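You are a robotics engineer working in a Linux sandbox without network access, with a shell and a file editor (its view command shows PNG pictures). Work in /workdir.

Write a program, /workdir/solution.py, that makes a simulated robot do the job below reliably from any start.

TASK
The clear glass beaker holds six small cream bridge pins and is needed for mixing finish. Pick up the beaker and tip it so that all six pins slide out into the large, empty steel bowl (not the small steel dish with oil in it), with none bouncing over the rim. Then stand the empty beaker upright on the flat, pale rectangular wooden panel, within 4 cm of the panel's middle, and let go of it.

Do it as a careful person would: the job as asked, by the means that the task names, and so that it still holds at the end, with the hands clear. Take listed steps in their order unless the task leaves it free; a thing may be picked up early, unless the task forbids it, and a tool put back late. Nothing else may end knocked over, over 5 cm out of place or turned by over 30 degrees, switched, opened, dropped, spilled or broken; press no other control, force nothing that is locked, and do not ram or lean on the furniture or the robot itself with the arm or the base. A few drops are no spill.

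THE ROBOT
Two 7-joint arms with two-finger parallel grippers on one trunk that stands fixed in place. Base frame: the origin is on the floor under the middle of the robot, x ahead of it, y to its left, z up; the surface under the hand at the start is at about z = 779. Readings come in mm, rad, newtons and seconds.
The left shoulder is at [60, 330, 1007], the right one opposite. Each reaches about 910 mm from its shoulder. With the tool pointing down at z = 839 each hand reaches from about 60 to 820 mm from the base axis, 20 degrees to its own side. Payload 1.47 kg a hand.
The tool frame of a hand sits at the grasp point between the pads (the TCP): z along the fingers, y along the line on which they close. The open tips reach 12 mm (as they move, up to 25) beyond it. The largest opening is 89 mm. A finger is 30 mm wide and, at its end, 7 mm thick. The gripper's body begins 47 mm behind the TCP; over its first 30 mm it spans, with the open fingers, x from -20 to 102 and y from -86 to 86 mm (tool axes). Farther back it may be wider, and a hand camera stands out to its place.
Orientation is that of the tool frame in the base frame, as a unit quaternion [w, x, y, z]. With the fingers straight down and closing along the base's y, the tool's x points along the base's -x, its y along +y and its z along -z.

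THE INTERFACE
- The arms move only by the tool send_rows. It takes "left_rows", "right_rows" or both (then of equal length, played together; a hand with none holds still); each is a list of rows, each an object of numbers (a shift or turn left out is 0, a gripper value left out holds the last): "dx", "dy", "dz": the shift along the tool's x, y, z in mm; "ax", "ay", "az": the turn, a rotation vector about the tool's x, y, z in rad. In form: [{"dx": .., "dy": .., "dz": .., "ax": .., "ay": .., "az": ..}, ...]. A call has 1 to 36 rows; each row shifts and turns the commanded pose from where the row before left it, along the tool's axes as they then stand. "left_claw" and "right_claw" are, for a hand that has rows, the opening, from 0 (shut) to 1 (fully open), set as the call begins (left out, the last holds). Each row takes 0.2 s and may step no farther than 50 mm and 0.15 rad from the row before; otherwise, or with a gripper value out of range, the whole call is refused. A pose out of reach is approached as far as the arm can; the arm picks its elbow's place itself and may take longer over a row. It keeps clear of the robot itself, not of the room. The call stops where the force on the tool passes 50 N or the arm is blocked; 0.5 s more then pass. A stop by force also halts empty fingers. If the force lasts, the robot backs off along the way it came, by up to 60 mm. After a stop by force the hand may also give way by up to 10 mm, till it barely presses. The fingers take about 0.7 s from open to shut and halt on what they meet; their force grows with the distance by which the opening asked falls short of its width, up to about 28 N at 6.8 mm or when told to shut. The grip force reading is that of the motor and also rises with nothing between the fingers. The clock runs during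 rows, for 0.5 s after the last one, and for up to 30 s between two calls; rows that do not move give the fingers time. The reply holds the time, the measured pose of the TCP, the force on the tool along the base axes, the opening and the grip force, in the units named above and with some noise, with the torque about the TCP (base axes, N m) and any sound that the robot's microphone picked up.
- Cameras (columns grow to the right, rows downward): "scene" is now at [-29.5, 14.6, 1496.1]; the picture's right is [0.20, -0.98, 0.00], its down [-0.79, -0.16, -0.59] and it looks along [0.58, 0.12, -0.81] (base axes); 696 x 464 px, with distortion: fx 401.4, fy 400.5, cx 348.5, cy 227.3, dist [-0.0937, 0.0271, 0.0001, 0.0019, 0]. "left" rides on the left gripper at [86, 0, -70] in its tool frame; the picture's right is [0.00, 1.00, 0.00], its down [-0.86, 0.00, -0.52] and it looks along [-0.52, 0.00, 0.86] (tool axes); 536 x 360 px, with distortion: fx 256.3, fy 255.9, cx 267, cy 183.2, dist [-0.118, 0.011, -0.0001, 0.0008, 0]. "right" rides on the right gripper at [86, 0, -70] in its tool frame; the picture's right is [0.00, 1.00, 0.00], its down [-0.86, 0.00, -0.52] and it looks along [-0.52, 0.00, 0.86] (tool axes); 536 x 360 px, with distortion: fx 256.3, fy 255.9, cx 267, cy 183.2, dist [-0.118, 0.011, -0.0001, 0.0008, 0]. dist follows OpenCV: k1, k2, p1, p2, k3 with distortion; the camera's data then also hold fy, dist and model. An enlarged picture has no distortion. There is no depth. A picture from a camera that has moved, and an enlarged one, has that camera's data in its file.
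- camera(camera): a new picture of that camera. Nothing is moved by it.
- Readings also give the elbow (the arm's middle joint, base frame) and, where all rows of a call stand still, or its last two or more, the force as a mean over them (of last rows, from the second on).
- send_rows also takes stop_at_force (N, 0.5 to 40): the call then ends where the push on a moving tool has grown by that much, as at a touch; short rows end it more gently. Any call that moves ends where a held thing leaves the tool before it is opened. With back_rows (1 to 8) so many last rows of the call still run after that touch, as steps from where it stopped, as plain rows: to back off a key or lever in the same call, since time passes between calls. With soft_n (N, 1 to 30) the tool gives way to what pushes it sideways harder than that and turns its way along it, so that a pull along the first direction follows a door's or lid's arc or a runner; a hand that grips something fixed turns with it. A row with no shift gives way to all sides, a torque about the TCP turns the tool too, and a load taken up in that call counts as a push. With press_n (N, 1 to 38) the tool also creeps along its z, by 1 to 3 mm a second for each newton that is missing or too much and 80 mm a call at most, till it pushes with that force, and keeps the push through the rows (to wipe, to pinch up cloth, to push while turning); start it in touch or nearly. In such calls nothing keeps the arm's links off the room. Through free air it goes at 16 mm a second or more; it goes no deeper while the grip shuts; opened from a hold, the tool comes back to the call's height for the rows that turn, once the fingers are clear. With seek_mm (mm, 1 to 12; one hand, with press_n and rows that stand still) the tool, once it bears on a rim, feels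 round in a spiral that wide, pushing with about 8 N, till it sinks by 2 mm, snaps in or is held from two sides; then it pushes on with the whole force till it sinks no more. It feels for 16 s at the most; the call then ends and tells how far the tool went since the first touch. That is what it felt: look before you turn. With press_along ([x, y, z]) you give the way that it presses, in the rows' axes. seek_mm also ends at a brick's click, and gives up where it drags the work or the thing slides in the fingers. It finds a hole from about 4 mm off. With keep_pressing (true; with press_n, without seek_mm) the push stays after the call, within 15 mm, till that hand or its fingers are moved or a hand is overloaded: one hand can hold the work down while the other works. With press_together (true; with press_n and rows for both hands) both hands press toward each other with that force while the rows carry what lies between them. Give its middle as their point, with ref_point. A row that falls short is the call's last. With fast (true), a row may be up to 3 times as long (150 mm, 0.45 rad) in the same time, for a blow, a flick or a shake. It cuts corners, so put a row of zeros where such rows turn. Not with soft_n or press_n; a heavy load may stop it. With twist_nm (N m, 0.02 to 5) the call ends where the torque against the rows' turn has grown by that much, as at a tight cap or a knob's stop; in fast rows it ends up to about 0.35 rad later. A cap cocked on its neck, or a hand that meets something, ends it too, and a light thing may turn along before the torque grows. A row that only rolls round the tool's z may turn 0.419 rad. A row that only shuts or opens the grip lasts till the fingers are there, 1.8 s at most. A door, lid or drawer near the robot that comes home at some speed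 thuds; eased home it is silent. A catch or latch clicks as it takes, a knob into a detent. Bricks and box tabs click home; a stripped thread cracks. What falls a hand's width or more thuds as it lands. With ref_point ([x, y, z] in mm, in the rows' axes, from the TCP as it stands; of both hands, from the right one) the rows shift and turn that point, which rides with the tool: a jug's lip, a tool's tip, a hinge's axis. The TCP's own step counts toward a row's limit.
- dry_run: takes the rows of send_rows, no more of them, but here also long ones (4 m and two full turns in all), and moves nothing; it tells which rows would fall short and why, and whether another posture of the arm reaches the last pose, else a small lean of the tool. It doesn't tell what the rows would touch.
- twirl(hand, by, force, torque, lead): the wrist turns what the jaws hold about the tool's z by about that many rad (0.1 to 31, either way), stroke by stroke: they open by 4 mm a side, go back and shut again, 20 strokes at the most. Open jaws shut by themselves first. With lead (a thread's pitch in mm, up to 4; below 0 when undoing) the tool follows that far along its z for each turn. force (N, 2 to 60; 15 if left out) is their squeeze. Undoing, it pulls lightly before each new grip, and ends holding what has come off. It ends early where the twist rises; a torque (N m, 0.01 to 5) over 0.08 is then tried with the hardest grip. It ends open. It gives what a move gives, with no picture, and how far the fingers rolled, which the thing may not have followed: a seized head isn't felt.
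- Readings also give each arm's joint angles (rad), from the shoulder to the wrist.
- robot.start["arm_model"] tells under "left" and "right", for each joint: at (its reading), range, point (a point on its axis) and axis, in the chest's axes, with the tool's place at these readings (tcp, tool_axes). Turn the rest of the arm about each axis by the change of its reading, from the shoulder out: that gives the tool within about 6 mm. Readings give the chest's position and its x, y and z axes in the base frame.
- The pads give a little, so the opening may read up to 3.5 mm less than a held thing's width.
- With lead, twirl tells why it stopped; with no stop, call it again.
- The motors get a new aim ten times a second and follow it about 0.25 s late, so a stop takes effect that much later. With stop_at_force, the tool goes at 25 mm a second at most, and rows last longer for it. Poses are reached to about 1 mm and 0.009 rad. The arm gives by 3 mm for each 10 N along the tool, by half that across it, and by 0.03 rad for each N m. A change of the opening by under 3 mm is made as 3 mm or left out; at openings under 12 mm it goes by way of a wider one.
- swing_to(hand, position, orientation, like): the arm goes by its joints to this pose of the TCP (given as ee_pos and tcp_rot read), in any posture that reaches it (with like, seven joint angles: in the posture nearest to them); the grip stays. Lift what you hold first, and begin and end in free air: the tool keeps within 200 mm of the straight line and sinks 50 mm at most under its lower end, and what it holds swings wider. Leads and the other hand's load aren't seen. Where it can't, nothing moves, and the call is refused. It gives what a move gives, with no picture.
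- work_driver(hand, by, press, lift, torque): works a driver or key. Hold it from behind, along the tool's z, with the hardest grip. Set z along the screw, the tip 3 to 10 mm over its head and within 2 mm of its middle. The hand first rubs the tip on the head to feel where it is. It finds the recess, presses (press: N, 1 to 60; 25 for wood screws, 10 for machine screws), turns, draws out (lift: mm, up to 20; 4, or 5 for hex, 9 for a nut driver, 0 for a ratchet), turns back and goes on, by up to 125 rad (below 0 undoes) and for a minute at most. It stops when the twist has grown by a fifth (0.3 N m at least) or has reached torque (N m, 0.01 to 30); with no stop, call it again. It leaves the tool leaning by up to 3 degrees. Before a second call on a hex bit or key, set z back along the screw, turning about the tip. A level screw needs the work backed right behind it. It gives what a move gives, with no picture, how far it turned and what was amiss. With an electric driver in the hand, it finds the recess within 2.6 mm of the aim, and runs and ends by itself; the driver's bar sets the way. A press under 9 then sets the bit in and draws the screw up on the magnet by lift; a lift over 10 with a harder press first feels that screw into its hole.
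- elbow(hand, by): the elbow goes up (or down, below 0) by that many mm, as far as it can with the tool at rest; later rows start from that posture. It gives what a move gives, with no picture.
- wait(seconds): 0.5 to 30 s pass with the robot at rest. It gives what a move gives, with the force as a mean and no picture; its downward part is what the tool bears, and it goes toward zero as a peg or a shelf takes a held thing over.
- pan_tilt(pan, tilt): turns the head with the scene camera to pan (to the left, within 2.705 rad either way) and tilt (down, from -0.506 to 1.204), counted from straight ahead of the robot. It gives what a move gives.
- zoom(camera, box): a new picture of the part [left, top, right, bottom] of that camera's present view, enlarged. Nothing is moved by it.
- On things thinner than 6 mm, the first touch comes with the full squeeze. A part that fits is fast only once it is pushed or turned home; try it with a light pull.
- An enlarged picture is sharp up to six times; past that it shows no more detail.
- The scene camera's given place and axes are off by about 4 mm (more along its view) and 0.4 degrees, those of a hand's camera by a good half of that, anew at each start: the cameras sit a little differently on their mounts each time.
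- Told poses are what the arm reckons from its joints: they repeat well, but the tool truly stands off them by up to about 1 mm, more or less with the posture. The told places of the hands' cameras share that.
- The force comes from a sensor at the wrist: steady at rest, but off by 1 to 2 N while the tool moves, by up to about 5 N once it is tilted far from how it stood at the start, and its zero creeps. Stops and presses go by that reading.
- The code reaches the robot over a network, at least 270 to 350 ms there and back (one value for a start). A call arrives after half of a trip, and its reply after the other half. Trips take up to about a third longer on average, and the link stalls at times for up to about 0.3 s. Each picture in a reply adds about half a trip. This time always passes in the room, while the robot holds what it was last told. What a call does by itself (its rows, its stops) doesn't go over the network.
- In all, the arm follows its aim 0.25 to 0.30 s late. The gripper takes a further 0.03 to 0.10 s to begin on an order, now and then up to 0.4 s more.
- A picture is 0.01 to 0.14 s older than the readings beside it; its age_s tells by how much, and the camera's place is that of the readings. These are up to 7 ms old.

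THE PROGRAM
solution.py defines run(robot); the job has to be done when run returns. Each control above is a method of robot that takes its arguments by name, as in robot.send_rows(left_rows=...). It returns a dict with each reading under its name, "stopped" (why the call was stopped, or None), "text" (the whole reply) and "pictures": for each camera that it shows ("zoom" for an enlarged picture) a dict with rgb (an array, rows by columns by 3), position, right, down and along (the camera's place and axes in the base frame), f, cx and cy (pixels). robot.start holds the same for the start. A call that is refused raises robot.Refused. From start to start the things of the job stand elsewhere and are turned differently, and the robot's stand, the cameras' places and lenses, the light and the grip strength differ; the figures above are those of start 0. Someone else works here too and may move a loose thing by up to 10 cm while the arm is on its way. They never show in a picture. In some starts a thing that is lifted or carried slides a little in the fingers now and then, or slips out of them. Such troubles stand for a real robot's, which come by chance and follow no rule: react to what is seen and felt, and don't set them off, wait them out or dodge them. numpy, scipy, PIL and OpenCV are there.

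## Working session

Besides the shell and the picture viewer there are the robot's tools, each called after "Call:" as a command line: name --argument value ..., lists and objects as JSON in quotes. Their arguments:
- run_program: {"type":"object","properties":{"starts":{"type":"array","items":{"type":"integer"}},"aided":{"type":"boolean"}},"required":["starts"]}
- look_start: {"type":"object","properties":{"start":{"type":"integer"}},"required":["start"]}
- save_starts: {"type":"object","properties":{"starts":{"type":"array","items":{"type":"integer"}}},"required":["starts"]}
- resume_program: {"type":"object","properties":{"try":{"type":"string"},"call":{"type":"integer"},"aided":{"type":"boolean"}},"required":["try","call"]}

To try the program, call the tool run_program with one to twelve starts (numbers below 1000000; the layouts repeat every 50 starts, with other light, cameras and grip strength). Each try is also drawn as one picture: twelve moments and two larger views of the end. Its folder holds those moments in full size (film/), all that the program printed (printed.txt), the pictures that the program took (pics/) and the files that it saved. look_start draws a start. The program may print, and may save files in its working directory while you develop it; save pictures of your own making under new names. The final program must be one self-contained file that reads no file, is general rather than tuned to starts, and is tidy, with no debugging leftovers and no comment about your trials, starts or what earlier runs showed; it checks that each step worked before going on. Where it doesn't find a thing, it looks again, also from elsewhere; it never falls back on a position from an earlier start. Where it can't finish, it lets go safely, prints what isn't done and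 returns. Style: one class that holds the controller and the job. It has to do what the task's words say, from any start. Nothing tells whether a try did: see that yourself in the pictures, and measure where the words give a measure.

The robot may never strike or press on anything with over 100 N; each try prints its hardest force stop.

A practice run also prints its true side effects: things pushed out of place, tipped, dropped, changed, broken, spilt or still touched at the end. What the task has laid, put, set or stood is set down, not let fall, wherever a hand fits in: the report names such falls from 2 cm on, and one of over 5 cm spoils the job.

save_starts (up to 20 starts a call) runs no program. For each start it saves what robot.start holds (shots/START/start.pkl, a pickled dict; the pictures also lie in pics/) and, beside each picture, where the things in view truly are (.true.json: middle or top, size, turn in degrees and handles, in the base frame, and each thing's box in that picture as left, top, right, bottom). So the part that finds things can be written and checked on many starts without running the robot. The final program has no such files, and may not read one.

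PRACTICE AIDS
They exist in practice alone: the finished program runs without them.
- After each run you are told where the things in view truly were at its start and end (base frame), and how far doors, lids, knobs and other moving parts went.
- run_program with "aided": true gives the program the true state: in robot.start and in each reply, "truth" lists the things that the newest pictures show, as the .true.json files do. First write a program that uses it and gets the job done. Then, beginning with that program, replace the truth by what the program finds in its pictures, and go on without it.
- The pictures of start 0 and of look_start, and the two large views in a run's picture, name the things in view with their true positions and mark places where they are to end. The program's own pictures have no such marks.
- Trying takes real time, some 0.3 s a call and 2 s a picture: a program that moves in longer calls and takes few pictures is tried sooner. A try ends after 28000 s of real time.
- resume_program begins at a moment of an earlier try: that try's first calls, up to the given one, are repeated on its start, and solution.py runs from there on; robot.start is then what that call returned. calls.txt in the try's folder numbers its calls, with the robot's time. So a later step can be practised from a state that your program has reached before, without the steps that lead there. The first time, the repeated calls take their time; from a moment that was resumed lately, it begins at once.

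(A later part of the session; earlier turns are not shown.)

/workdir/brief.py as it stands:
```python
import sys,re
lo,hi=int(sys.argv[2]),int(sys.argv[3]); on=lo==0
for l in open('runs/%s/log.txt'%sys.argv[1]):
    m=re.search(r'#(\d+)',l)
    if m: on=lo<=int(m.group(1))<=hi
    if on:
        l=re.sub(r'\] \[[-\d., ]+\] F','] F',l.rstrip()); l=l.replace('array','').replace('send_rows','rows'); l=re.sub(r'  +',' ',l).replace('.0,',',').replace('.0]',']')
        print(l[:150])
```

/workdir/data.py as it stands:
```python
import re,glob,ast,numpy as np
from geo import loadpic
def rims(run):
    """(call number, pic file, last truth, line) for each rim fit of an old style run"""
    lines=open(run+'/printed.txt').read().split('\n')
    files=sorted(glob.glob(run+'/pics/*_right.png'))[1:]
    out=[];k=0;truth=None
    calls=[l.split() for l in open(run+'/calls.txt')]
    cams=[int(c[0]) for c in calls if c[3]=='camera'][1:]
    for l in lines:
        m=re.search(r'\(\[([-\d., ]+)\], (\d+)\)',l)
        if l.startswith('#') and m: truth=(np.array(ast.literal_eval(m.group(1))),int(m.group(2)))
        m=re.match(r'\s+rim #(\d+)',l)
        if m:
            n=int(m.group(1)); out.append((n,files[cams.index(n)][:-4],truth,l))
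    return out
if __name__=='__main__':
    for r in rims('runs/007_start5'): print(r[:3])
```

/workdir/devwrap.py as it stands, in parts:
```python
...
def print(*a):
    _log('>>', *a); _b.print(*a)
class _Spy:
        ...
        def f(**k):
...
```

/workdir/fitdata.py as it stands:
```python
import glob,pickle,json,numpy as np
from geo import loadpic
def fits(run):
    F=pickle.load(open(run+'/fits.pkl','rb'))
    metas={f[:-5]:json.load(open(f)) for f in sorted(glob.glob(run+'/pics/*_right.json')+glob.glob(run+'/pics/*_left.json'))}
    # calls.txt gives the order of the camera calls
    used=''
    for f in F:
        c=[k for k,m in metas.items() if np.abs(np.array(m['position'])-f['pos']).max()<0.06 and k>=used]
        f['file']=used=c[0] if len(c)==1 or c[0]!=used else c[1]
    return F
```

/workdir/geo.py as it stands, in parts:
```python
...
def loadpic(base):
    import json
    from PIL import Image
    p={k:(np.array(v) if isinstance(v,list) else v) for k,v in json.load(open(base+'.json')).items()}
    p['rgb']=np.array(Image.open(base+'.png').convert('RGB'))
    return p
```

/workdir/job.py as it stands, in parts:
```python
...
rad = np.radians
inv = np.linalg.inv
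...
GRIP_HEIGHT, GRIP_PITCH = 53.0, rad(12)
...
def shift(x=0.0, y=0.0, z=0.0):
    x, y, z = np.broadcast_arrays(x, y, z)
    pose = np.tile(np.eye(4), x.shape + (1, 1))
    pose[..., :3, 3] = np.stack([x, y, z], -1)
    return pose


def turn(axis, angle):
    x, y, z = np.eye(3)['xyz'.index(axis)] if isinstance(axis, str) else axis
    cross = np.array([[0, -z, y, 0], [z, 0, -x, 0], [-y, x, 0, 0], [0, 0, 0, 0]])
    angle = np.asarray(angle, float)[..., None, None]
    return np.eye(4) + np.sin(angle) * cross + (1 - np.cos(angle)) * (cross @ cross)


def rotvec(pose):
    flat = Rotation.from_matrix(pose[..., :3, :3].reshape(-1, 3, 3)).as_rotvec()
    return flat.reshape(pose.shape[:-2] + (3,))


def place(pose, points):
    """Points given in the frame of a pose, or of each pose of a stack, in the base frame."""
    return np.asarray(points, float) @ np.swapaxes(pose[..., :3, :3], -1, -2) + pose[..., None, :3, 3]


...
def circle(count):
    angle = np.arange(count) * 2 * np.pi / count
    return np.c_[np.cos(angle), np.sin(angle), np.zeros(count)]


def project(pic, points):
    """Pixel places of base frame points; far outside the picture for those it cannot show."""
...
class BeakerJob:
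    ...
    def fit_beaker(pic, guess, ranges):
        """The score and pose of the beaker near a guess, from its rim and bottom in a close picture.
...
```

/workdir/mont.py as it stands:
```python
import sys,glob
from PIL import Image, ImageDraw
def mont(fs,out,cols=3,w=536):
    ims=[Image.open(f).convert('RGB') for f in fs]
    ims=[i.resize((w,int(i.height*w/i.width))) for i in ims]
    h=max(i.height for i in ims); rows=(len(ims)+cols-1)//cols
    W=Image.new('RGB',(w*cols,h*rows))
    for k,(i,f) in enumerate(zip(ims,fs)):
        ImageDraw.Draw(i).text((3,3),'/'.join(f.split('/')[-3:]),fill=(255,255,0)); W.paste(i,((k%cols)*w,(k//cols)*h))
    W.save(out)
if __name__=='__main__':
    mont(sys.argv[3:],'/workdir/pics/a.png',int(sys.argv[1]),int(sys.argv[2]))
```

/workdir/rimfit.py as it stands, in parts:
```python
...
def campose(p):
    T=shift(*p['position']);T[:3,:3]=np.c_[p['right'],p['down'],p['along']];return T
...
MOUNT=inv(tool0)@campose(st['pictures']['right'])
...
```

Call:
run_program --starts '[135,237,302,403,510,614,717,820,901,1004,1122,1205]' --aided true

```text
start 135: the program ran to its end; ended at 105 s after 62 calls; force stops 0; side effects: none; picture: runs/011_start135/film.png
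truly, at the start (base frame, mm): mixing beaker middle [495.0, -28.0, 827.0], turned -90.0 degrees; steel parts dish middle [631.0, -287.0, 800.0], turned 163.0 degrees; spruce panel middle [462.0, 161.0, 785.0], turned 130.0 degrees; spare rosewood fretboard middle [635.0, 60.0, 783.0], turned -90.0 degrees
truly, at the end (base frame, mm): mixing beaker middle [461.0, 157.0, 839.0], turned -83.0 degrees; steel parts dish middle [631.0, -287.0, 800.0], turned 163.0 degrees; spruce panel middle [462.0, 161.0, 785.0], turned 130.0 degrees; spare rosewood fretboard middle [635.0, 60.0, 783.0], turned -90.0 degrees; bone saddle blank middle [673.0, -60.0, 781.0], turned -90.0 degrees; bone saddle blank middle [687.0, -63.0, 781.0], turned -90.0 degrees; bone saddle blank middle [700.0, -66.0, 781.0], turned -90.0 degrees; oil dish middle [765.0, -50.0, 791.0], turned -90.0 degrees
truly, parts that move: bench scale tare button slides from 0 (shut) to 2 (open) mm: -0 at the start, -0 to -0 on the way, -0 at the end; top left small parts cabinet drawer slides from 0 (shut) to 125 (open) mm: 0 at the start, 0 to 0 on the way, 0 at the end; vice jaw slides from 0 (shut) to 80 (open) mm: -0 at the start, -0 to -0 on the way, -0 at the end; vice screw bar turns from 0 (shut) to 200 (open) degrees: -0 at the start, -0 to -0 on the way, -0 at the end; second right small parts cabinet drawer slides from 0 (shut) to 125 (open) mm: 0 at the start, 0 to 0 on the way, 0 at the end; top right small parts cabinet drawer slides from 0 (shut) to 125 (open) mm: 0 at the start, 0 to 0 on the way, 0 at the end; third right small parts cabinet drawer slides from 0 (shut) to 125 (open) mm: 0 at the start, 0 to 0 on the way, 0 at the end
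   ## fault 1 at #9
Setback: the beaker has been moved.
Done: the pins lie in the bowl and the beaker stands on the panel.

start 237: the program ran to its end; ended at 113 s after 63 calls; force stops 0; side effects: none; picture: runs/011_start237/film.png
truly, at the start (base frame, mm): mixing beaker middle [445.0, -28.0, 827.0], turned -90.0 degrees; steel parts dish middle [683.0, -310.0, 800.0], turned 32.0 degrees; spruce panel middle [377.0, 307.0, 785.0], turned 26.0 degrees
truly, at the end (base frame, mm): mixing beaker middle [380.0, 309.0, 839.0], turned -96.0 degrees; steel parts dish middle [683.0, -310.0, 800.0], turned 32.0 degrees; spruce panel middle [377.0, 307.0, 785.0], turned 26.0 degrees; spare rosewood fretboard middle [585.0, 60.0, 783.0], turned -90.0 degrees; polishing cloth middle [703.0, 378.0, 782.0], its own corners [[610.0, 475.0, 784.0], [604.0, 290.0, 782.0], [790.0, 284.0, 783.0], [795.0, 468.0, 782.0]], 100% lying open; bone saddle blank middle [623.0, -60.0, 781.0], turned -90.0 degrees; bone saddle blank middle [636.0, -63.0, 781.0], turned -90.0 degrees; black jack wire middle [601.0, 559.0, 802.0]; output jack middle [620.0, 550.0, 801.0], turned -80.0 degrees
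truly, parts that move: bench scale tare button slides from 0 (shut) to 2 (open) mm: -0 at the start, -0 to -0 on the way, -0 at the end; vice jaw slides from 0 (shut) to 80 (open) mm: -0 at the start, -0 to -0 on the way, -0 at the end; bottom left small parts cabinet drawer slides from 0 (shut) to 125 (open) mm: 0 at the start, 0 to 0 on the way, 0 at the end; vice screw bar turns from 0 (shut) to 200 (open) degrees: -0 at the start, -0 to -0 on the way, -0 at the end; second right small parts cabinet drawer slides from 0 (shut) to 125 (open) mm: 0 at the start, 0 to 0 on the way, 0 at the end; top right small parts cabinet drawer slides from 0 (shut) to 125 (open) mm: 0 at the start, 0 to 0 on the way, 0 at the end; third right small parts cabinet drawer slides from 0 (shut) to 125 (open) mm: 0 at the start, 0 to 0 on the way, 0 at the end
   ## fault 2 at #9
Setback: the beaker has been moved.
Done: the pins lie in the bowl and the beaker stands on the panel.

start 302: the program ran to its end; ended at 162 s after 93 calls; force stops 0; side effects: none; picture: runs/011_start302/film.png
truly, at the start (base frame, mm): mixing beaker middle [495.0, 22.0, 827.0], turned -90.0 degrees; steel parts dish middle [724.0, -239.0, 800.0], turned -115.0 degrees; spruce panel middle [472.0, 202.0, 785.0], turned 159.0 degrees; spare rosewood fretboard middle [635.0, 110.0, 783.0], turned -90.0 degrees
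truly, at the end (base frame, mm): mixing beaker middle [475.0, 203.0, 839.0], turned -92.0 degrees; steel parts dish middle [724.0, -239.0, 800.0], turned -115.0 degrees; spruce panel middle [472.0, 202.0, 785.0], turned 159.0 degrees; spare rosewood fretboard middle [635.0, 110.0, 783.0], turned -90.0 degrees; bone saddle blank middle [673.0, -10.0, 781.0], turned -90.0 degrees; bone saddle blank middle [686.0, -13.0, 781.0], turned -90.0 degrees; bone saddle blank middle [700.0, -16.0, 781.0], turned -90.0 degrees; oil dish middle [765.0, 0.0, 791.0], turned -90.0 degrees; felt oiling pad middle [840.0, 10.0, 805.0], turned -90.0 degrees
truly, parts that move: bench scale tare button slides from 0 (shut) to 2 (open) mm: -0 at the start, -0 to -0 on the way, -0 at the end; vice jaw slides from 0 (shut) to 80 (open) mm: -0 at the start, -0 to -0 on the way, -0 at the end; vice screw bar turns from 0 (shut) to 200 (open) degrees: -0 at the start, -0 to -0 on the way, -0 at the end; second right small parts cabinet drawer slides from 0 (shut) to 125 (open) mm: 0 at the start, 0 to 0 on the way, 0 at the end; top right small parts cabinet drawer slides from 0 (shut) to 125 (open) mm: 0 at the start, 0 to 0 on the way, 0 at the end; third third small parts cabinet drawer slides from 0 (shut) to 125 (open) mm: 0 at the start, 0 to 0 on the way, 0 at the end
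   ## fault 3 at #13
Setback: the beaker does not stand where it should.
   !! slid #36 [  0.2   0.  -27.1] -1 deg
Setback: the beaker has slid in the fingers.
   !! slid #65 [ 2.   0.  -4.2] -6 deg
   !! slid #79 [ 2.4  0.  -5.1] -12 deg
Done: the pins lie in the bowl and the beaker stands on the panel.

start 403: the program ran to its end; ended at 106 s after 55 calls; force stops 0; side effects: none; picture: runs/011_start403/film.png
truly, at the start (base frame, mm): mixing beaker middle [445.0, -28.0, 827.0], turned -90.0 degrees; steel parts dish middle [576.0, -269.0, 800.0], turned 71.0 degrees; spruce panel middle [428.0, 307.0, 785.0], turned -76.0 degrees; bone saddle blank middle [623.0, -60.0, 781.0], turned -90.0 degrees; bone saddle blank middle [636.0, -63.0, 781.0], turned -90.0 degrees; spare rosewood fretboard middle [585.0, 60.0, 783.0], turned -90.0 degrees; bone saddle blank middle [650.0, -66.0, 781.0], turned -90.0 degrees
truly, at the end (base frame, mm): mixing beaker middle [427.0, 307.0, 839.0], turned -88.0 degrees; steel parts dish middle [576.0, -269.0, 800.0], turned 71.0 degrees; spruce panel middle [428.0, 307.0, 785.0], turned -76.0 degrees; spare rosewood fretboard middle [585.0, 60.0, 783.0], turned -90.0 degrees; polishing cloth middle [703.0, 378.0, 782.0], its own corners [[610.0, 475.0, 784.0], [604.0, 290.0, 782.0], [790.0, 284.0, 783.0], [795.0, 468.0, 782.0]], 100% lying open; bone saddle blank middle [623.0, -60.0, 781.0], turned -90.0 degrees; bone saddle blank middle [636.0, -63.0, 781.0], turned -90.0 degrees; black jack wire middle [601.0, 559.0, 802.0]; output jack middle [620.0, 550.0, 801.0], turned -80.0 degrees; bone saddle blank middle [650.0, -66.0, 781.0], turned -90.0 degrees; white jack wire middle [639.0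, 541.0, 802.0]; felt waxing pad middle [810.0, 240.0, 805.0], turned -90.0 degrees; jack soldering jig middle [620.0, 550.0, 789.0], turned -80.0 degrees
truly, parts that move: bench scale tare button slides from 0 (shut) to 2 (open) mm: -0 at the start, -0 to -0 on the way, -0 at the end; vice jaw slides from 0 (shut) to 80 (open) mm: -0 at the start, -0 to -0 on the way, -0 at the end; vice screw bar turns from 0 (shut) to 200 (open) degrees: -0 at the start, -0 to -0 on the way, -0 at the end; second right small parts cabinet drawer slides from 0 (shut) to 125 (open) mm: 0 at the start, 0 to 0 on the way, 0 at the end; top right small parts cabinet drawer slides from 0 (shut) to 125 (open) mm: 0 at the start, 0 to 0 on the way, 0 at the end; spare tuning machine key turns from 0 (shut) to 360 (open) degrees: 0 at the start, 0 to 0 on the way, 0 at the end
   ## fault 4 at #22
Done: the pins lie in the bowl and the beaker stands on the panel.

start 510: the program ran to its end; ended at 106 s after 55 calls; force stops 0; side effects: none; picture: runs/011_start510/film.png
truly, at the start (base frame, mm): mixing beaker middle [495.0, -28.0, 827.0], turned -90.0 degrees; steel parts dish middle [705.0, -347.0, 800.0], turned -105.0 degrees; spruce panel middle [465.0, 288.0, 785.0], turned -110.0 degrees
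truly, at the end (base frame, mm): mixing beaker middle [467.0, 290.0, 839.0], turned -107.0 degrees; steel parts dish middle [705.0, -347.0, 800.0], turned -105.0 degrees; spruce panel middle [465.0, 288.0, 785.0], turned -110.0 degrees; spare rosewood fretboard middle [635.0, 60.0, 783.0], turned -90.0 degrees; polishing cloth middle [753.0, 378.0, 782.0], its own corners [[660.0, 475.0, 784.0], [654.0, 290.0, 782.0], [840.0, 284.0, 783.0], [845.0, 468.0, 782.0]], 100% lying open; bone saddle blank middle [673.0, -60.0, 781.0], turned -90.0 degrees; bone saddle blank middle [686.0, -63.0, 781.0], turned -90.0 degrees; bone saddle blank middle [700.0, -66.0, 781.0], turned -90.0 degrees; felt waxing pad middle [860.0, 240.0, 805.0], turned -90.0 degrees
truly, parts that move: bench scale tare button slides from 0 (shut) to 2 (open) mm: -0 at the start, -0 to -0 on the way, -0 at the end; vice jaw slides from 0 (shut) to 80 (open) mm: -0 at the start, -0 to -0 on the way, -0 at the end; vice screw bar turns from 0 (shut) to 200 (open) degrees: -0 at the start, -0 to -0 on the way, -0 at the end; second right small parts cabinet drawer slides from 0 (shut) to 125 (open) mm: 0 at the start, 0 to 0 on the way, 0 at the end; third right small parts cabinet drawer slides from 0 (shut) to 125 (open) mm: 0 at the start, 0 to 0 on the way, 0 at the end; bottom right small parts cabinet drawer slides from 0 (shut) to 125 (open) mm: 0 at the start, 0 to 0 on the way, 0 at the end; top right small parts cabinet drawer slides from 0 (shut) to 125 (open) mm: 0 at the start, 0 to 0 on the way, 0 at the end; spare tuning machine key turns from 0 (shut) to 360 (open) degrees: 0 at the start, 0 to 0 on the way, 0 at the end
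   ## fault 5 at #22
Done: the pins lie in the bowl and the beaker stands on the panel.

start 614: the program ran to its end; ended at 101 s after 56 calls; force stops 0; side effects: none; picture: runs/011_start614/film.png
truly, at the start (base frame, mm): mixing beaker middle [545.0, -28.0, 827.0], turned -90.0 degrees; steel parts dish middle [732.0, -255.0, 800.0], turned -96.0 degrees; spruce panel middle [534.0, 171.0, 785.0], turned -106.0 degrees
truly, at the end (base frame, mm): mixing beaker middle [534.0, 176.0, 839.0], turned -114.0 degrees; steel parts dish middle [732.0, -255.0, 800.0], turned -96.0 degrees; spruce panel middle [534.0, 171.0, 785.0], turned -106.0 degrees; spare rosewood fretboard middle [685.0, 60.0, 783.0], turned -90.0 degrees; bone saddle blank middle [723.0, -60.0, 781.0], turned -90.0 degrees; bone saddle blank middle [736.0, -63.0, 781.0], turned -90.0 degrees; bone saddle blank middle [750.0, -66.0, 781.0], turned -90.0 degrees; oil dish middle [815.0, -50.0, 791.0], turned -90.0 degrees; bench scale tare button middle [894.0, 30.0, 798.0], slid to -0.0 (shut 0.0, open 2.0)
truly, parts that move: bench scale tare button slides from 0 (shut) to 2 (open) mm: -0 at the start, -0 to -0 on the way, -0 at the end; vice jaw slides from 0 (shut) to 80 (open) mm: -0 at the start, -0 to -0 on the way, -0 at the end; second right small parts cabinet drawer slides from 0 (shut) to 125 (open) mm: 0 at the start, 0 to 0 on the way, 0 at the end; top right small parts cabinet drawer slides from 0 (shut) to 125 (open) mm: 0 at the start, 0 to 0 on the way, 0 at the end; vice screw bar turns from 0 (shut) to 200 (open) degrees: -0 at the start, -0 to -0 on the way, -0 at the end; second third small parts cabinet drawer slides from 0 (shut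) to 125 (open) mm: 0 at the start, 0 to 0 on the way, 0 at the end; top third small parts cabinet drawer slides from 0 (shut) to 125 (open) mm: 0 at the start, 0 to 0 on the way, 0 at the end
   ## fault 6 at #39
Done: the pins lie in the bowl and the beaker stands on the panel.

start 717: the program ran to its end; ended at 143 s after 79 calls; force stops 0; side effects: none; picture: runs/011_start717/film.png
truly, at the start (base frame, mm): mixing beaker middle [495.0, 22.0, 827.0], turned -90.0 degrees; steel parts dish middle [676.0, -225.0, 800.0], turned 22.0 degrees; spruce panel middle [458.0, 394.0, 785.0], turned -26.0 degrees; bone saddle blank middle [673.0, -10.0, 781.0], turned -90.0 degrees; spare rosewood fretboard middle [635.0, 110.0, 783.0], turned -90.0 degrees
truly, at the end (base frame, mm): mixing beaker middle [459.0, 396.0, 839.0], turned -85.0 degrees; steel parts dish middle [676.0, -225.0, 800.0], turned 22.0 degrees; spruce panel middle [458.0, 394.0, 785.0], turned -26.0 degrees; black jack wire middle [651.0, 609.0, 802.0]; output jack middle [670.0, 600.0, 801.0], turned -80.0 degrees; white jack wire middle [689.0, 591.0, 802.0]; jack soldering jig middle [670.0, 600.0, 789.0], turned -80.0 degrees; polishing cloth middle [753.0, 428.0, 782.0], its own corners [[660.0, 525.0, 784.0], [654.0, 340.0, 782.0], [840.0, 334.0, 783.0], [846.0, 518.0, 782.0]], 100% lying open; single coil pickup middle [774.0, 601.0, 787.0], turned -98.0 degrees; shim bag middle [598.0, 788.0, 785.0], turned -78.0 degrees; small spanner middle [569.0, 821.0, 781.0], turned -166.0 degrees
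truly, parts that move: bench scale tare button slides from 0 (shut) to 2 (open) mm: -0 at the start, -0 to -0 on the way, -0 at the end; vice jaw slides from 0 (shut) to 80 (open) mm: -0 at the start, -0 to -0 on the way, -0 at the end; vice screw bar turns from 0 (shut) to 200 (open) degrees: -0 at the start, -0 to -0 on the way, -0 at the end; second right small parts cabinet drawer slides from 0 (shut) to 125 (open) mm: 0 at the start, 0 to 0 on the way, 0 at the end; third right small parts cabinet drawer slides from 0 (shut) to 125 (open) mm: 0 at the start, 0 to 0 on the way, 0 at the end; bottom right small parts cabinet drawer slides from 0 (shut) to 125 (open) mm: 0 at the start, 0 to 0 on the way, 0 at the end; second second small parts cabinet drawer slides from 0 (shut) to 125 (open) mm: 0 at the start, 0 to 0 on the way, 0 at the end; top second small parts cabinet drawer slides from 0 (shut) to 125 (open) mm: 0 at the start, 0 to 0 on the way, 0 at the end
   ## fault 7 at #39
Setback: the right arm cannot reach the panel.
   !! slid #42 [ 2.   0.  -5.2] -6 deg
Done: the pins lie in the bowl and the beaker stands on the panel.

start 820: the program ran to its end; ended at 156 s after 85 calls; force stops 0; side effects: none; picture: runs/011_start820/film.png
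truly, at the start (base frame, mm): mixing beaker middle [545.0, 22.0, 827.0], turned -90.0 degrees; steel parts dish middle [759.0, -294.0, 800.0], turned 158.0 degrees; spruce panel middle [480.0, 220.0, 785.0], turned 156.0 degrees
truly, at the end (base frame, mm): mixing beaker middle [474.0, 221.0, 839.0], turned -101.0 degrees; steel parts dish middle [759.0, -294.0, 800.0], turned 158.0 degrees; spruce panel middle [480.0, 220.0, 785.0], turned 156.0 degrees; spare rosewood fretboard middle [685.0, 110.0, 783.0], turned -90.0 degrees; bone saddle blank middle [723.0, -10.0, 781.0], turned -90.0 degrees; bone saddle blank middle [736.0, -13.0, 781.0], turned -90.0 degrees; bone saddle blank middle [750.0, -16.0, 781.0], turned -90.0 degrees; oil dish middle [815.0, 0.0, 791.0], turned -90.0 degrees
truly, parts that move: bench scale tare button slides from 0 (shut) to 2 (open) mm: -0 at the start, -0 to -0 on the way, -0 at the end; vice jaw slides from 0 (shut) to 80 (open) mm: -0 at the start, -0 to -0 on the way, -0 at the end; vice screw bar turns from 0 (shut) to 200 (open) degrees: -0 at the start, -0 to -0 on the way, -0 at the end; second right small parts cabinet drawer slides from 0 (shut) to 125 (open) mm: 0 at the start, 0 to 0 on the way, 0 at the end; top right small parts cabinet drawer slides from 0 (shut) to 125 (open) mm: 0 at the start, 0 to 0 on the way, 0 at the end; third right small parts cabinet drawer slides from 0 (shut) to 125 (open) mm: 0 at the start, 0 to 0 on the way, 0 at the end
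   !! slid #24 [  3.3   0.  -32.4] -28 deg
Setback: the beaker has slid in the fingers.
   !! slid #27 [  4.6   0.  -29.4] -17 deg
   ## fault 8 at #27
   !! slid #29 [  4.8   0.  -29. ] -26 deg
Done: the pins lie in the bowl and the beaker stands on the panel.

start 901: the program ran to its end; ended at 132 s after 75 calls; force stops 0; side effects: none; picture: runs/011_start901/film.png
truly, at the start (base frame, mm): mixing beaker middle [495.0, -28.0, 827.0], turned -90.0 degrees; steel parts dish middle [673.0, -296.0, 800.0], turned 36.0 degrees; spruce panel middle [416.0, 203.0, 785.0], turned -12.0 degrees
truly, at the end (base frame, mm): mixing beaker middle [414.0, 207.0, 839.0], turned -89.0 degrees; steel parts dish middle [673.0, -296.0, 800.0], turned 36.0 degrees; spruce panel middle [416.0, 203.0, 785.0], turned -12.0 degrees; spare rosewood fretboard middle [635.0, 60.0, 783.0], turned -90.0 degrees; bone saddle blank middle [673.0, -60.0, 781.0], turned -90.0 degrees; bone saddle blank middle [686.0, -63.0, 781.0], turned -90.0 degrees; bone saddle blank middle [700.0, -66.0, 781.0], turned -90.0 degrees; oil dish middle [765.0, -50.0, 791.0], turned -90.0 degrees
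truly, parts that move: bottom left small parts cabinet drawer slides from 0 (shut) to 125 (open) mm: 0 at the start, 0 to 0 on the way, 0 at the end; bench scale tare button slides from 0 (shut) to 2 (open) mm: -0 at the start, -0 to -0 on the way, -0 at the end; vice jaw slides from 0 (shut) to 80 (open) mm: -0 at the start, -0 to -0 on the way, -0 at the end; vice screw bar turns from 0 (shut) to 200 (open) degrees: -0 at the start, -0 to -0 on the way, -0 at the end; second right small parts cabinet drawer slides from 0 (shut) to 125 (open) mm: 0 at the start, 0 to 0 on the way, 0 at the end
   ## fault 9 at #20
Setback: the beaker has slipped out of the fingers.
Done: the pins lie in the bowl and the beaker stands on the panel.

start 1004: the program ran to its end; ended at 139 s after 79 calls; force stops 0; side effects: none; picture: runs/011_start1004/film.png
truly, at the start (base frame, mm): mixing beaker middle [495.0, 22.0, 827.0], turned -90.0 degrees; steel parts dish middle [646.0, -227.0, 800.0], turned -33.0 degrees; spruce panel middle [437.0, 299.0, 785.0], turned -82.0 degrees
truly, at the end (base frame, mm): mixing beaker middle [438.0, 303.0, 839.0], turned -84.0 degrees; steel parts dish middle [646.0, -227.0, 800.0], turned -33.0 degrees; spruce panel middle [437.0, 299.0, 785.0], turned -82.0 degrees; spare rosewood fretboard middle [635.0, 110.0, 783.0], turned -90.0 degrees; bone saddle blank middle [673.0, -10.0, 781.0], turned -90.0 degrees; bone saddle blank middle [686.0, -13.0, 781.0], turned -90.0 degrees; bone saddle blank middle [700.0, -16.0, 781.0], turned -90.0 degrees; polishing cloth middle [753.0, 428.0, 782.0], its own corners [[660.0, 525.0, 784.0], [654.0, 340.0, 782.0], [840.0, 334.0, 783.0], [846.0, 518.0, 782.0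]], 100% lying open; oil dish middle [765.0, 0.0, 791.0], turned -90.0 degrees
truly, parts that move: bench scale tare button slides from 0 (shut) to 2 (open) mm: -0 at the start, -0 to -0 on the way, -0 at the end; vice jaw slides from 0 (shut) to 80 (open) mm: -0 at the start, -0 to -0 on the way, -0 at the end; vice screw bar turns from 0 (shut) to 200 (open) degrees: -0 at the start, -0 to -0 on the way, -0 at the end; third right small parts cabinet drawer slides from 0 (shut) to 125 (open) mm: 0 at the start, 0 to 0 on the way, 0 at the end; top third small parts cabinet drawer slides from 0 (shut) to 125 (open) mm: 0 at the start, 0 to 0 on the way, 0 at the end; bottom right small parts cabinet drawer slides from 0 (shut) to 125 (open) mm: 0 at the start, 0 to 0 on the way, 0 at the end; bottom third small parts cabinet drawer slides from 0 (shut) to 125 (open) mm: 0 at the start, 0 to 0 on the way, 0 at the end; second right small parts cabinet drawer slides from 0 (shut) to 125 (open) mm: 0 at the start, 0 to 0 on the way, 0 at the end
   ## fault 10 at #39
Setback: the beaker has slipped out of the fingers.
Done: the pins lie in the bowl and the beaker stands on the panel.

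start 1122: the program ran to its end; ended at 122 s after 70 calls; force stops 0; side effects: none; picture: runs/011_start1122/film.png
truly, at the start (base frame, mm): mixing beaker middle [401.0, -370.0, 827.0], turned -135.0 degrees; steel parts dish middle [364.0, -745.0, 800.0], turned 166.0 degrees; bridge pin middle [409.0, -370.0, 786.0], turned -132.0 degrees; bridge pin middle [404.0, -355.0, 786.0], turned -117.0 degrees; spruce panel middle [518.0, -236.0, 785.0], turned 85.0 degrees; bone saddle blank middle [504.0, -518.0, 781.0], turned -135.0 degrees; bone saddle blank middle [512.0, -530.0, 781.0], turned -135.0 degrees; bone saddle blank middle [519.0, -542.0, 781.0], turned -135.0 degrees
truly, at the end (base frame, mm): mixing beaker middle [516.0, -230.0, 839.0], turned -132.0 degrees; steel parts dish middle [364.0, -745.0, 800.0], turned 166.0 degrees; spruce panel middle [518.0, -236.0, 785.0], turned 85.0 degrees; spare rosewood fretboard middle [562.0, -406.0, 783.0], turned -135.0 degrees; bone saddle blank middle [504.0, -518.0, 781.0], turned -135.0 degrees; bone saddle blank middle [512.0, -530.0, 781.0], turned -135.0 degrees; bone saddle blank middle [519.0, -542.0, 781.0], turned -135.0 degrees; oil dish middle [576.0, -576.0, 791.0], turned -135.0 degrees; bench scale tare button middle [689.0, -575.0, 798.0], slid to -0.0 (shut 0.0, open 2.0); felt oiling pad middle [637.0, -622.0, 805.0], turned -135.0 degrees; felt waxing pad middle [849.0, -438.0, 805.0], turned -135.0 degrees; polishing cloth middle [870.0, -265.0, 782.0], its own corners [[873.0, -131.0, 784.0], [739.0, -257.0, 782.0], [865.0, -393.0, 783.0], [1000.0, -267.0, 782.0]], 100% lying open; pickguard screw bag middle [674.0, -708.0, 876.0], turned -135.0 degrees
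truly, parts that move: bench scale tare button slides from 0 (shut) to 2 (open) mm: -0 at the start, -0 to -0 on the way, -0 at the end; vice jaw slides from 0 (shut) to 80 (open) mm: -0 at the start, -0 to -0 on the way, -0 at the end; vice screw bar turns from 0 (shut) to 200 (open) degrees: -0 at the start, -0 to -0 on the way, -0 at the end; bottom third small parts cabinet drawer slides from 0 (shut) to 125 (open) mm: 0 at the start, 0 to 0 on the way, 0 at the end; second second small parts cabinet drawer slides from 0 (shut) to 125 (open) mm: 0 at the start, 0 to 0 on the way, 0 at the end; top second small parts cabinet drawer slides from 0 (shut) to 125 (open) mm: 0 at the start, 0 to 0 on the way, 0 at the end; third second small parts cabinet drawer slides from 0 (shut) to 125 (open) mm: 0 at the start, 0 to 0 on the way, 0 at the end; second right small parts cabinet drawer slides from 0 (shut) to 125 (open) mm: 0 at the start, 0 to 0 on the way, 0 at the end
   ## fault 11 at #3
   !! slid #48 [3.7 0.  6.6] -2 deg
   !! slid #56 [-1.8 -0.  -6. ] -7 deg
Done: the pins lie in the bowl and the beaker stands on the panel.

start 1205: the program ran to its end; ended at 106 s after 51 calls; force stops 0; side effects: none; picture: runs/011_start1205/film.png
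truly, at the start (base frame, mm): mixing beaker middle [445.0, 22.0, 827.0], turned -90.0 degrees; steel parts dish middle [614.0, -234.0, 800.0], turned -39.0 degrees; spruce panel middle [463.0, 230.0, 785.0], turned 99.0 degrees; bone saddle blank middle [623.0, -10.0, 781.0], turned -90.0 degrees; spare rosewood fretboard middle [585.0, 110.0, 783.0], turned -90.0 degrees; bone saddle blank middle [637.0, -13.0, 781.0], turned -90.0 degrees
truly, at the end (base frame, mm): mixing beaker middle [405.0, 17.0, 827.0], turned -99.0 degrees; steel parts dish middle [614.0, -234.0, 800.0], turned -39.0 degrees; bridge pin middle [584.0, -230.0, 796.0], turned -19.0 degrees; bridge pin middle [616.0, -202.0, 800.0], turned 9.0 degrees; bridge pin middle [630.0, -217.0, 796.0], turned 60.0 degrees; bridge pin middle [606.0, -209.0, 796.0], turned -69.0 degrees; bridge pin middle [589.0, -206.0, 796.0], turned -60.0 degrees; bridge pin middle [588.0, -248.0, 796.0], turned 120.0 degrees; spruce panel middle [463.0, 230.0, 785.0], turned 99.0 degrees; bone saddle blank middle [623.0, -10.0, 781.0], turned -90.0 degrees; bone saddle blank middle [637.0, -13.0, 781.0], turned -90.0 degrees; spare rosewood fretboard middle [585.0, 110.0, 783.0], turned -90.0 degrees; bone saddle blank middle [650.0, -16.0, 781.0], turned -90.0 degrees; oil dish middle [715.0, 0.0, 791.0], turned -90.0 degrees; felt oiling pad middle [790.0, 10.0, 805.0], turned -90.0 degrees
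truly, parts that move: bench scale tare button slides from 0 (shut) to 2 (open) mm: -0 at the start, -0 to -0 on the way, -0 at the end; vice jaw slides from 0 (shut) to 80 (open) mm: -0 at the start, -0 to -0 on the way, -0 at the end; vice screw bar turns from 0 (shut) to 200 (open) degrees: -0 at the start, -0 to -0 on the way, -0 at the end; second right small parts cabinet drawer slides from 0 (shut) to 125 (open) mm: 0 at the start, 0 to 0 on the way, 0 at the end; third right small parts cabinet drawer slides from 0 (shut) to 125 (open) mm: 0 at the start, 0 to 0 on the way, 0 at the end; top third small parts cabinet drawer slides from 0 (shut) to 125 (open) mm: 0 at the start, 0 to 0 on the way, 0 at the end; bottom right small parts cabinet drawer slides from 0 (shut) to 125 (open) mm: 0 at the start, 0 to 0 on the way, 0 at the end; top right small parts cabinet drawer slides from 0 (shut) to 125 (open) mm: 0 at the start, 0 to 0 on the way, 0 at the end
   !! slid #30 [ 6.7  0.  -4.4] -3 deg
   ## fault 12 at #36
Setback: injected.
Setback: injected.
Setback: injected.
Setback: injected.
Setback: injected.
Setback: injected.
Setback: injected.
Setback: injected.
Setback: injected.
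   !! STOP #49 stopped in row 14 (right hand): the force on the tool changed by as much as was asked; the commanded pose now lies on th
Not done: the beaker does not stand on the middle of the panel.
```

```bash
cd /workdir && python3 brief.py 011_start820 20 38; python3 brief.py 011_start302 62 84; python3 - <<'E'
from fitdata import *
import os
F=[f for f in fits('runs/011_start820') if 22<=f['n']<=33]
print([(f['n'],f['file'][-9:]) for f in F])
os.system('python3 mont.py 3 536 '+' '.join(f['file']+'.png' for f in F[:6]))
E
```

```text
#20 31s rows r n5 [546, 19, 832] F [0, 0.3, -0.3] op 69.6 28.0 ([544, 22, 827], 0)
#21 34s rows r n8 [546, 19, 877] F [0, 0.4, -1.2] op 69.6 27.1 ([545, 22, 872], 0)
 rim #22 0.74 in hand [ 1.8 0. -2.7] pitch -1.1 tilt 0.8 err (([ 0.5, 2.5, -3.1]), 0)
 strain min 0.00 of 24 [1.18, 1.56, -1.51, 1.6, 0.74, 0.78, -1.51]
#23 40s rows r n20 [710, -402, 985] F [0.1, 0.5, -1.4] op 69.6 27.8 ([725, -406, 956], 30)
 rim #24 0.52 in hand [ 17.5 -0. -25.2] pitch -27.8 tilt 35.5 err (([ -4.8, -11.4, -4.2]), 30)
>> !! slid #24 [ 3.3 0. -32.4] -28 deg
>> Setback: the beaker has slid in the fingers.
 rim #25 0.51 in hand [ 17.2 0. -24.9] pitch -27.0 tilt 35.9 err (([ -5.1, -11.3, -3.8]), 30)
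#26 48s rows r n19 [547, 16, 910] F [0.2, 0.4, -1.4] op 69.6 27.4 ([545, 33, 882], 13)
 rim #27 0.60 in hand [ 12.7 0.2 -25.7] pitch -16.9 tilt 10.6 err (([ 1.6, -15. , -6.6]), 13)
>> !! slid #27 [ 4.6 0. -29.4] -17 deg
>> ## fault 8 at #27
#28 52s rows r n7 [550, -136, 894] F [-0.1, -0.1, -1.7] op 69.2 27.8 ([547, -114, 869], 23)
 rim #29 0.62 in hand [ 16.6 0.2 -22.2] pitch -25.9 tilt 8.8 err (([ 0.8, -7.7, -7.6]), 23)
>> !! slid #29 [ 4.8 0. -29. ] -26 deg
#30 55s rows r n3 [549, -136, 877] F [0.1, 0.6, -1.5] op 69.2 27.8 ([546, -119, 848], 14)
 rim #31 0.64 in hand [ 18.7 0.3 -23.1] pitch -29.3 tilt 3.2 err (([ 1.5, -6.4, -7.4]), 14)
#32 60s rows r n23 [549, -136, 862] F [-0.2, 0.3, -0.2] op 69.2 27.7 ([547, -119, 833], 14) STOP stopped in row 13 (right hand): the force on the tool
 rim #33 0.63 in hand [ 18.7 0.2 -22.5] pitch -28.9 tilt 3.0 err (([ 1. , -6.6, -7. ]), 14)
#34 63s rows r n5 [549, -136, 862] F [0, 0.2, -0.4] op 88.8 0.1 ([546, -107, 827], 0)
#35 65s rows r n6 [554, -192, 905] F [-0.2, 0.5, -0.3] op 88.8 0.1 ([546, -107, 827], 0)
#36 67s rows r n4 [554, -192, 1023] F [0.1, 0.5, -0.5] op 88.8 0.1 ([546, -107, 827], 0)
#37 68s rows l n1 [310, 460, 1227] F [0.1, 0.2, -0.1] op 88.8 0.1 ([546, -107, 827], 0)
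 match #38 beaker reach 130 0.78 [ 538.7 -105.6] err [-7.3 1.4]
#62 95s rows r n8 [498, 13, 877] F [0.2, -0.2, -1.1] op 67.5 27.6 ([496, 20, 871], 0)
 rim #63 0.74 in hand [ 1. -0.3 -0.7] pitch -1.5 tilt 1.2 err (([ 0.6, -2.1, -1.6]), 0)
 strain min 0.00 of 24 [1.15, 1.35, -1.37, 1.41, 0.41, 1.1, -1.31]
#64 101s rows r n18 [677, -343, 987] F [0.1, 0, -1] op 67.5 27.3 ([681, -346, 977], 50)
 rim #65 0.64 in hand [ 2.4 -1. -3.5] pitch -6.0 tilt 49.5 err (([-1.6, -2.1, 0.3]), 50)
>> !! slid #65 [ 2. 0. -4.2] -6 deg
 match #66 bowl reach 130 0.86 [ 723.3 -238.8] err [-0.7 0.2]
#67 108s rows r n20 [691, -293, 908] F [0.1, -0.3, -1] op 67.5 27.8 ([693, -302, 899], 84)
 rim #68 0.67 in hand [ 3.3 -0.5 -2.1] pitch -7.5 tilt 83.9 err (([-0.8, 0.4, 2. ]), 84)
 match #69 bowl reach 130 0.75 [ 722.1 -242.5] err [-1.9 -3.5]
#70 113s rows r n12 [694, -283, 895] F [-0.1, -0.1, -1.1] op 67.5 27.7 ([696, -293, 888], 97)
 rim #71 0.60 in hand [ 5.7 -0.3 -3.6] pitch -10.1 tilt 93.9 err (([-1.1, -1.7, -0. ]), 97)
#72 120s rows r n23 [699, -261, 887] F [0, -0.2, -1.2] op 67.5 27.4 ([701, -273, 885], 124)
 rim #73 0.71 in hand [ 2.7 -0.5 -1.7] pitch -6.8 tilt 124.4 err (([-1.6, 1.8, 2. ]), 124)
#74 128s rows r n25 [678, -344, 992] F [0.1, -0.3, -0.9] op 67.5 27.1 ([682, -347, 980], 54)
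 rim #75 0.62 in hand [ 2.7 -0.8 -3.2] pitch -7.1 tilt 53.7 err (([-1.4, -2.1, 1.7]), 54)
 match #76 bowl reach 130 0.94 [ 722.5 -240.4] err [-1.5 -1.4]
 count 6 [[740, -253, 796], [722, -231, 796], [691, -228, 796], [711, -263, 796], [777, -229, 796], [706, -220, 796]]
#78 137s rows r n18 [497, 11, 880] F [0.4, -0.4, -1] op 67.5 27.7 ([494, 20, 872], 5)
 rim #79 0.82 in hand [ 3.3 -0.5 -3.7] pitch -11.6 tilt 5.4 err (([ 0.7, -2.3, -1.8]), 5)
>> !! slid #79 [ 2.4 0. -5.1] -12 deg
 match #80 panel reach 130 1.00 [471.8 205.9] err [-0.2 3.9]
 strain min 0.00 of 12 [1.05, 0.5, -0.65, 1.86, 1.62, 1.32, -2.2]
#81 142s rows r n8 [474, 200, 882] F [0.4, -0.6, -0.6] op 67.5 27.9 ([473, 209, 873], 0)
 rim #82 0.79 in hand [ 3.3 -0.5 -3.7] pitch -11.6 tilt 0.4 err (([ 0.1, -2.6, -1.3]), 0)
 match #83 panel reach 130 0.89 [475.3 197.2] err [ 3.3 -4.8]
#84 146s rows r n3 [475, 195, 864] F [0.4, -0.3, -1] op 67.5 28.1 ([474, 203, 855], 1)
[(22, '027_right'), (24, '030_right'), (25, '031_right'), (27, '034_right'), (29, '036_right'), (31, '039_right'), (33, '041_right')]
```

View /workdir/pics/a.png

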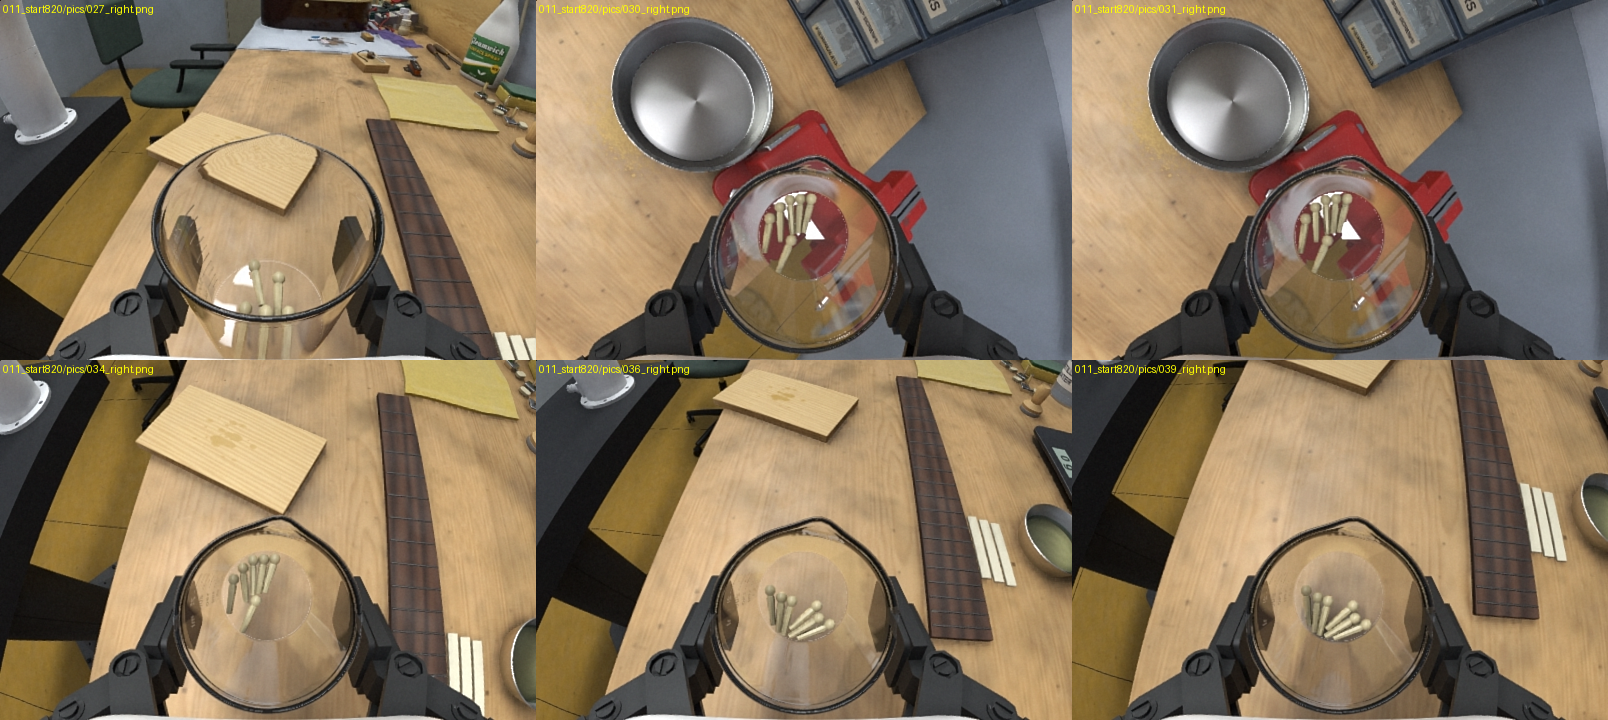

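```bash
cd /workdir && cat > lowcases.py <<'E'
from fitdata import *
from data import rims
from job import *
from rimfit import MOUNT, campose
sg=shift(-4, 0, GRIP_HEIGHT) @ turn('y', np.pi / 2 + GRIP_PITCH) @ turn('z', np.pi)
def cases(every=0):
    C=[]
    for r in sorted(glob.glob('runs/0*')):
        if r[5:8]<'008': continue
        try: F=fits(r)
        except Exception as e: continue
        for f in F:
            if f['ranges'][3][0]!=0 and f['truth']:
                low=(inv(f['guess'])@np.r_[f['truth']['centre'],1])[2]<47.5-15
                if low or (every and f['n']%every==0): C.append((r[5:],f['n'],f['file'],f['guess'],np.array(f['truth']['centre']),f['truth']['tilt'],low))
    for n,f,truth,l in rims('runs/007_start5'):
        if n>=21 and n<=41: C.append(('007_5',n,f,campose(loadpic(f))@inv(MOUNT)@inv(sg),truth[0],truth[1],True))
    return C
if __name__=='__main__':
    from PIL import Image, ImageDraw
    C=cases(); print(len(C),[(c[0],c[1]) for c in C])
    want=[('011_start820',24),('011_start820',31),('009_start31',61),('007_5',21),('007_5',31),('010_start38',27)]
    T=[]
    for c in C:
        if c[:2] not in want: continue
        p=loadpic(c[2]); im=Image.fromarray(p['rgb']).resize((1072,720),Image.BICUBIC); dr=ImageDraw.Draw(im); txt='%s #%d'%c[:2]
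        for band,col in (([-60,-33],(255,0,0)),([-15,18],(0,255,0))):
            s,B=BeakerJob.fit_beaker(p,c[3],[(-14,40),(-3,3),(-56,10),rad(band)])
            for u,v in 2*project(p,place(B,np.r_[circle(24)*35+[0,0,94],circle(24)*31.4+[0,0,3]]))+0.5: dr.ellipse((u-1,v-1,u+1,v+1),fill=col)
            txt+='\n%.2f pitch %.0f err %.0f'%(s,np.degrees(rotvec(inv(c[3])@B)[1]),np.linalg.norm(place(B,[[0,0,47.5]])[0]-c[4]))
        im=im.crop((280,220,800,720)); ImageDraw.Draw(im).text((4,4),txt,fill=(255,255,0)); T.append(np.array(im))
    Image.fromarray(np.vstack([np.hstack(T[:3]),np.hstack(T[3:])])).save('pics/b.png')
E
python3 lowcases.py
```

```text
43 [('009_start31', 25), ('009_start31', 26), ('009_start31', 28), ('009_start31', 30), ('009_start31', 56), ('009_start31', 57), ('009_start31', 59), ('009_start31', 61), ('010_start25', 22), ('010_start25', 23), ('010_start25', 25), ('010_start25', 27), ('010_start26', 24), ('010_start26', 25), ('010_start26', 27), ('010_start26', 29), ('010_start26', 31), ('010_start36', 23), ('010_start36', 24), ('010_start36', 26), ('010_start36', 28), ('010_start38', 24), ('010_start38', 25), ('010_start38', 27), ('010_start38', 29), ('010_start38', 31), ('010_start38', 56), ('010_start38', 57), ('010_start38', 59), ('010_start38', 61), ('010_start38', 63), ('011_start302', 36), ('011_start302', 37), ('011_start302', 39), ('011_start302', 41), ('007_5', 21), ('007_5', 24), ('007_5', 27), ('007_5', 31), ('007_5', 33), ('007_5', 35), ('007_5', 38), ('007_5', 41)]Traceback (most recent call last):
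  File "/workdir/lowcases.py", line 32, in <module>
    Image.fromarray(np.vstack([np.hstack(T[:3]),np.hstack(T[3:])])).save('pics/b.png')
                    ~~~~~~~~~^^^^^^^^^^^^^^^^^^^^^^^^^^^^^^^^^^^^^
    return _nx.concatenate(arrs, 0, dtype=dtype, casting=casting)
           ~~~~~~~~~~~~~~~^^^^^^^^^^^^^^^^^^^^^^^^^^^^^^^^^^^^^^^
ValueError: all the input array dimensions except for the concatenation axis must match exactly, but along dimension 1, the array at index 0 has size 1560 and the array at index 1 has size 520
```

View /workdir/pics/b.png

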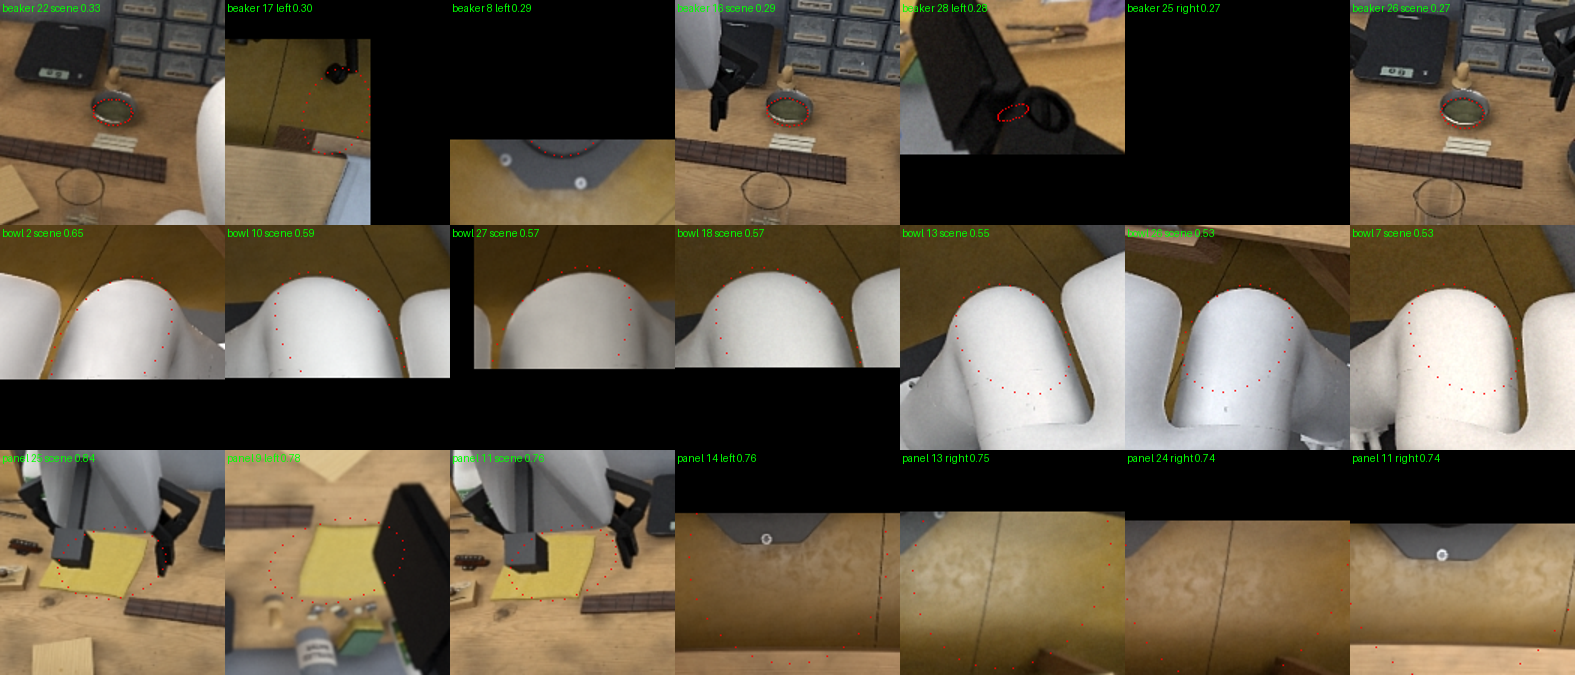

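```bash
cd /workdir && sed -i "s/low=(inv(f\['guess'\])@np.r_\[f\['truth'\]\['centre'\],1\])\[2\]<47.5-15/low=np.linalg.norm((inv(f['guess'])@np.r_[f['truth']['centre'],1])[:3]-[0,0,47.5])>16/" lowcases.py && python3 lowcases.py | cut -c1-30
```

```text
49 [('009_start31', 25), ('009
```

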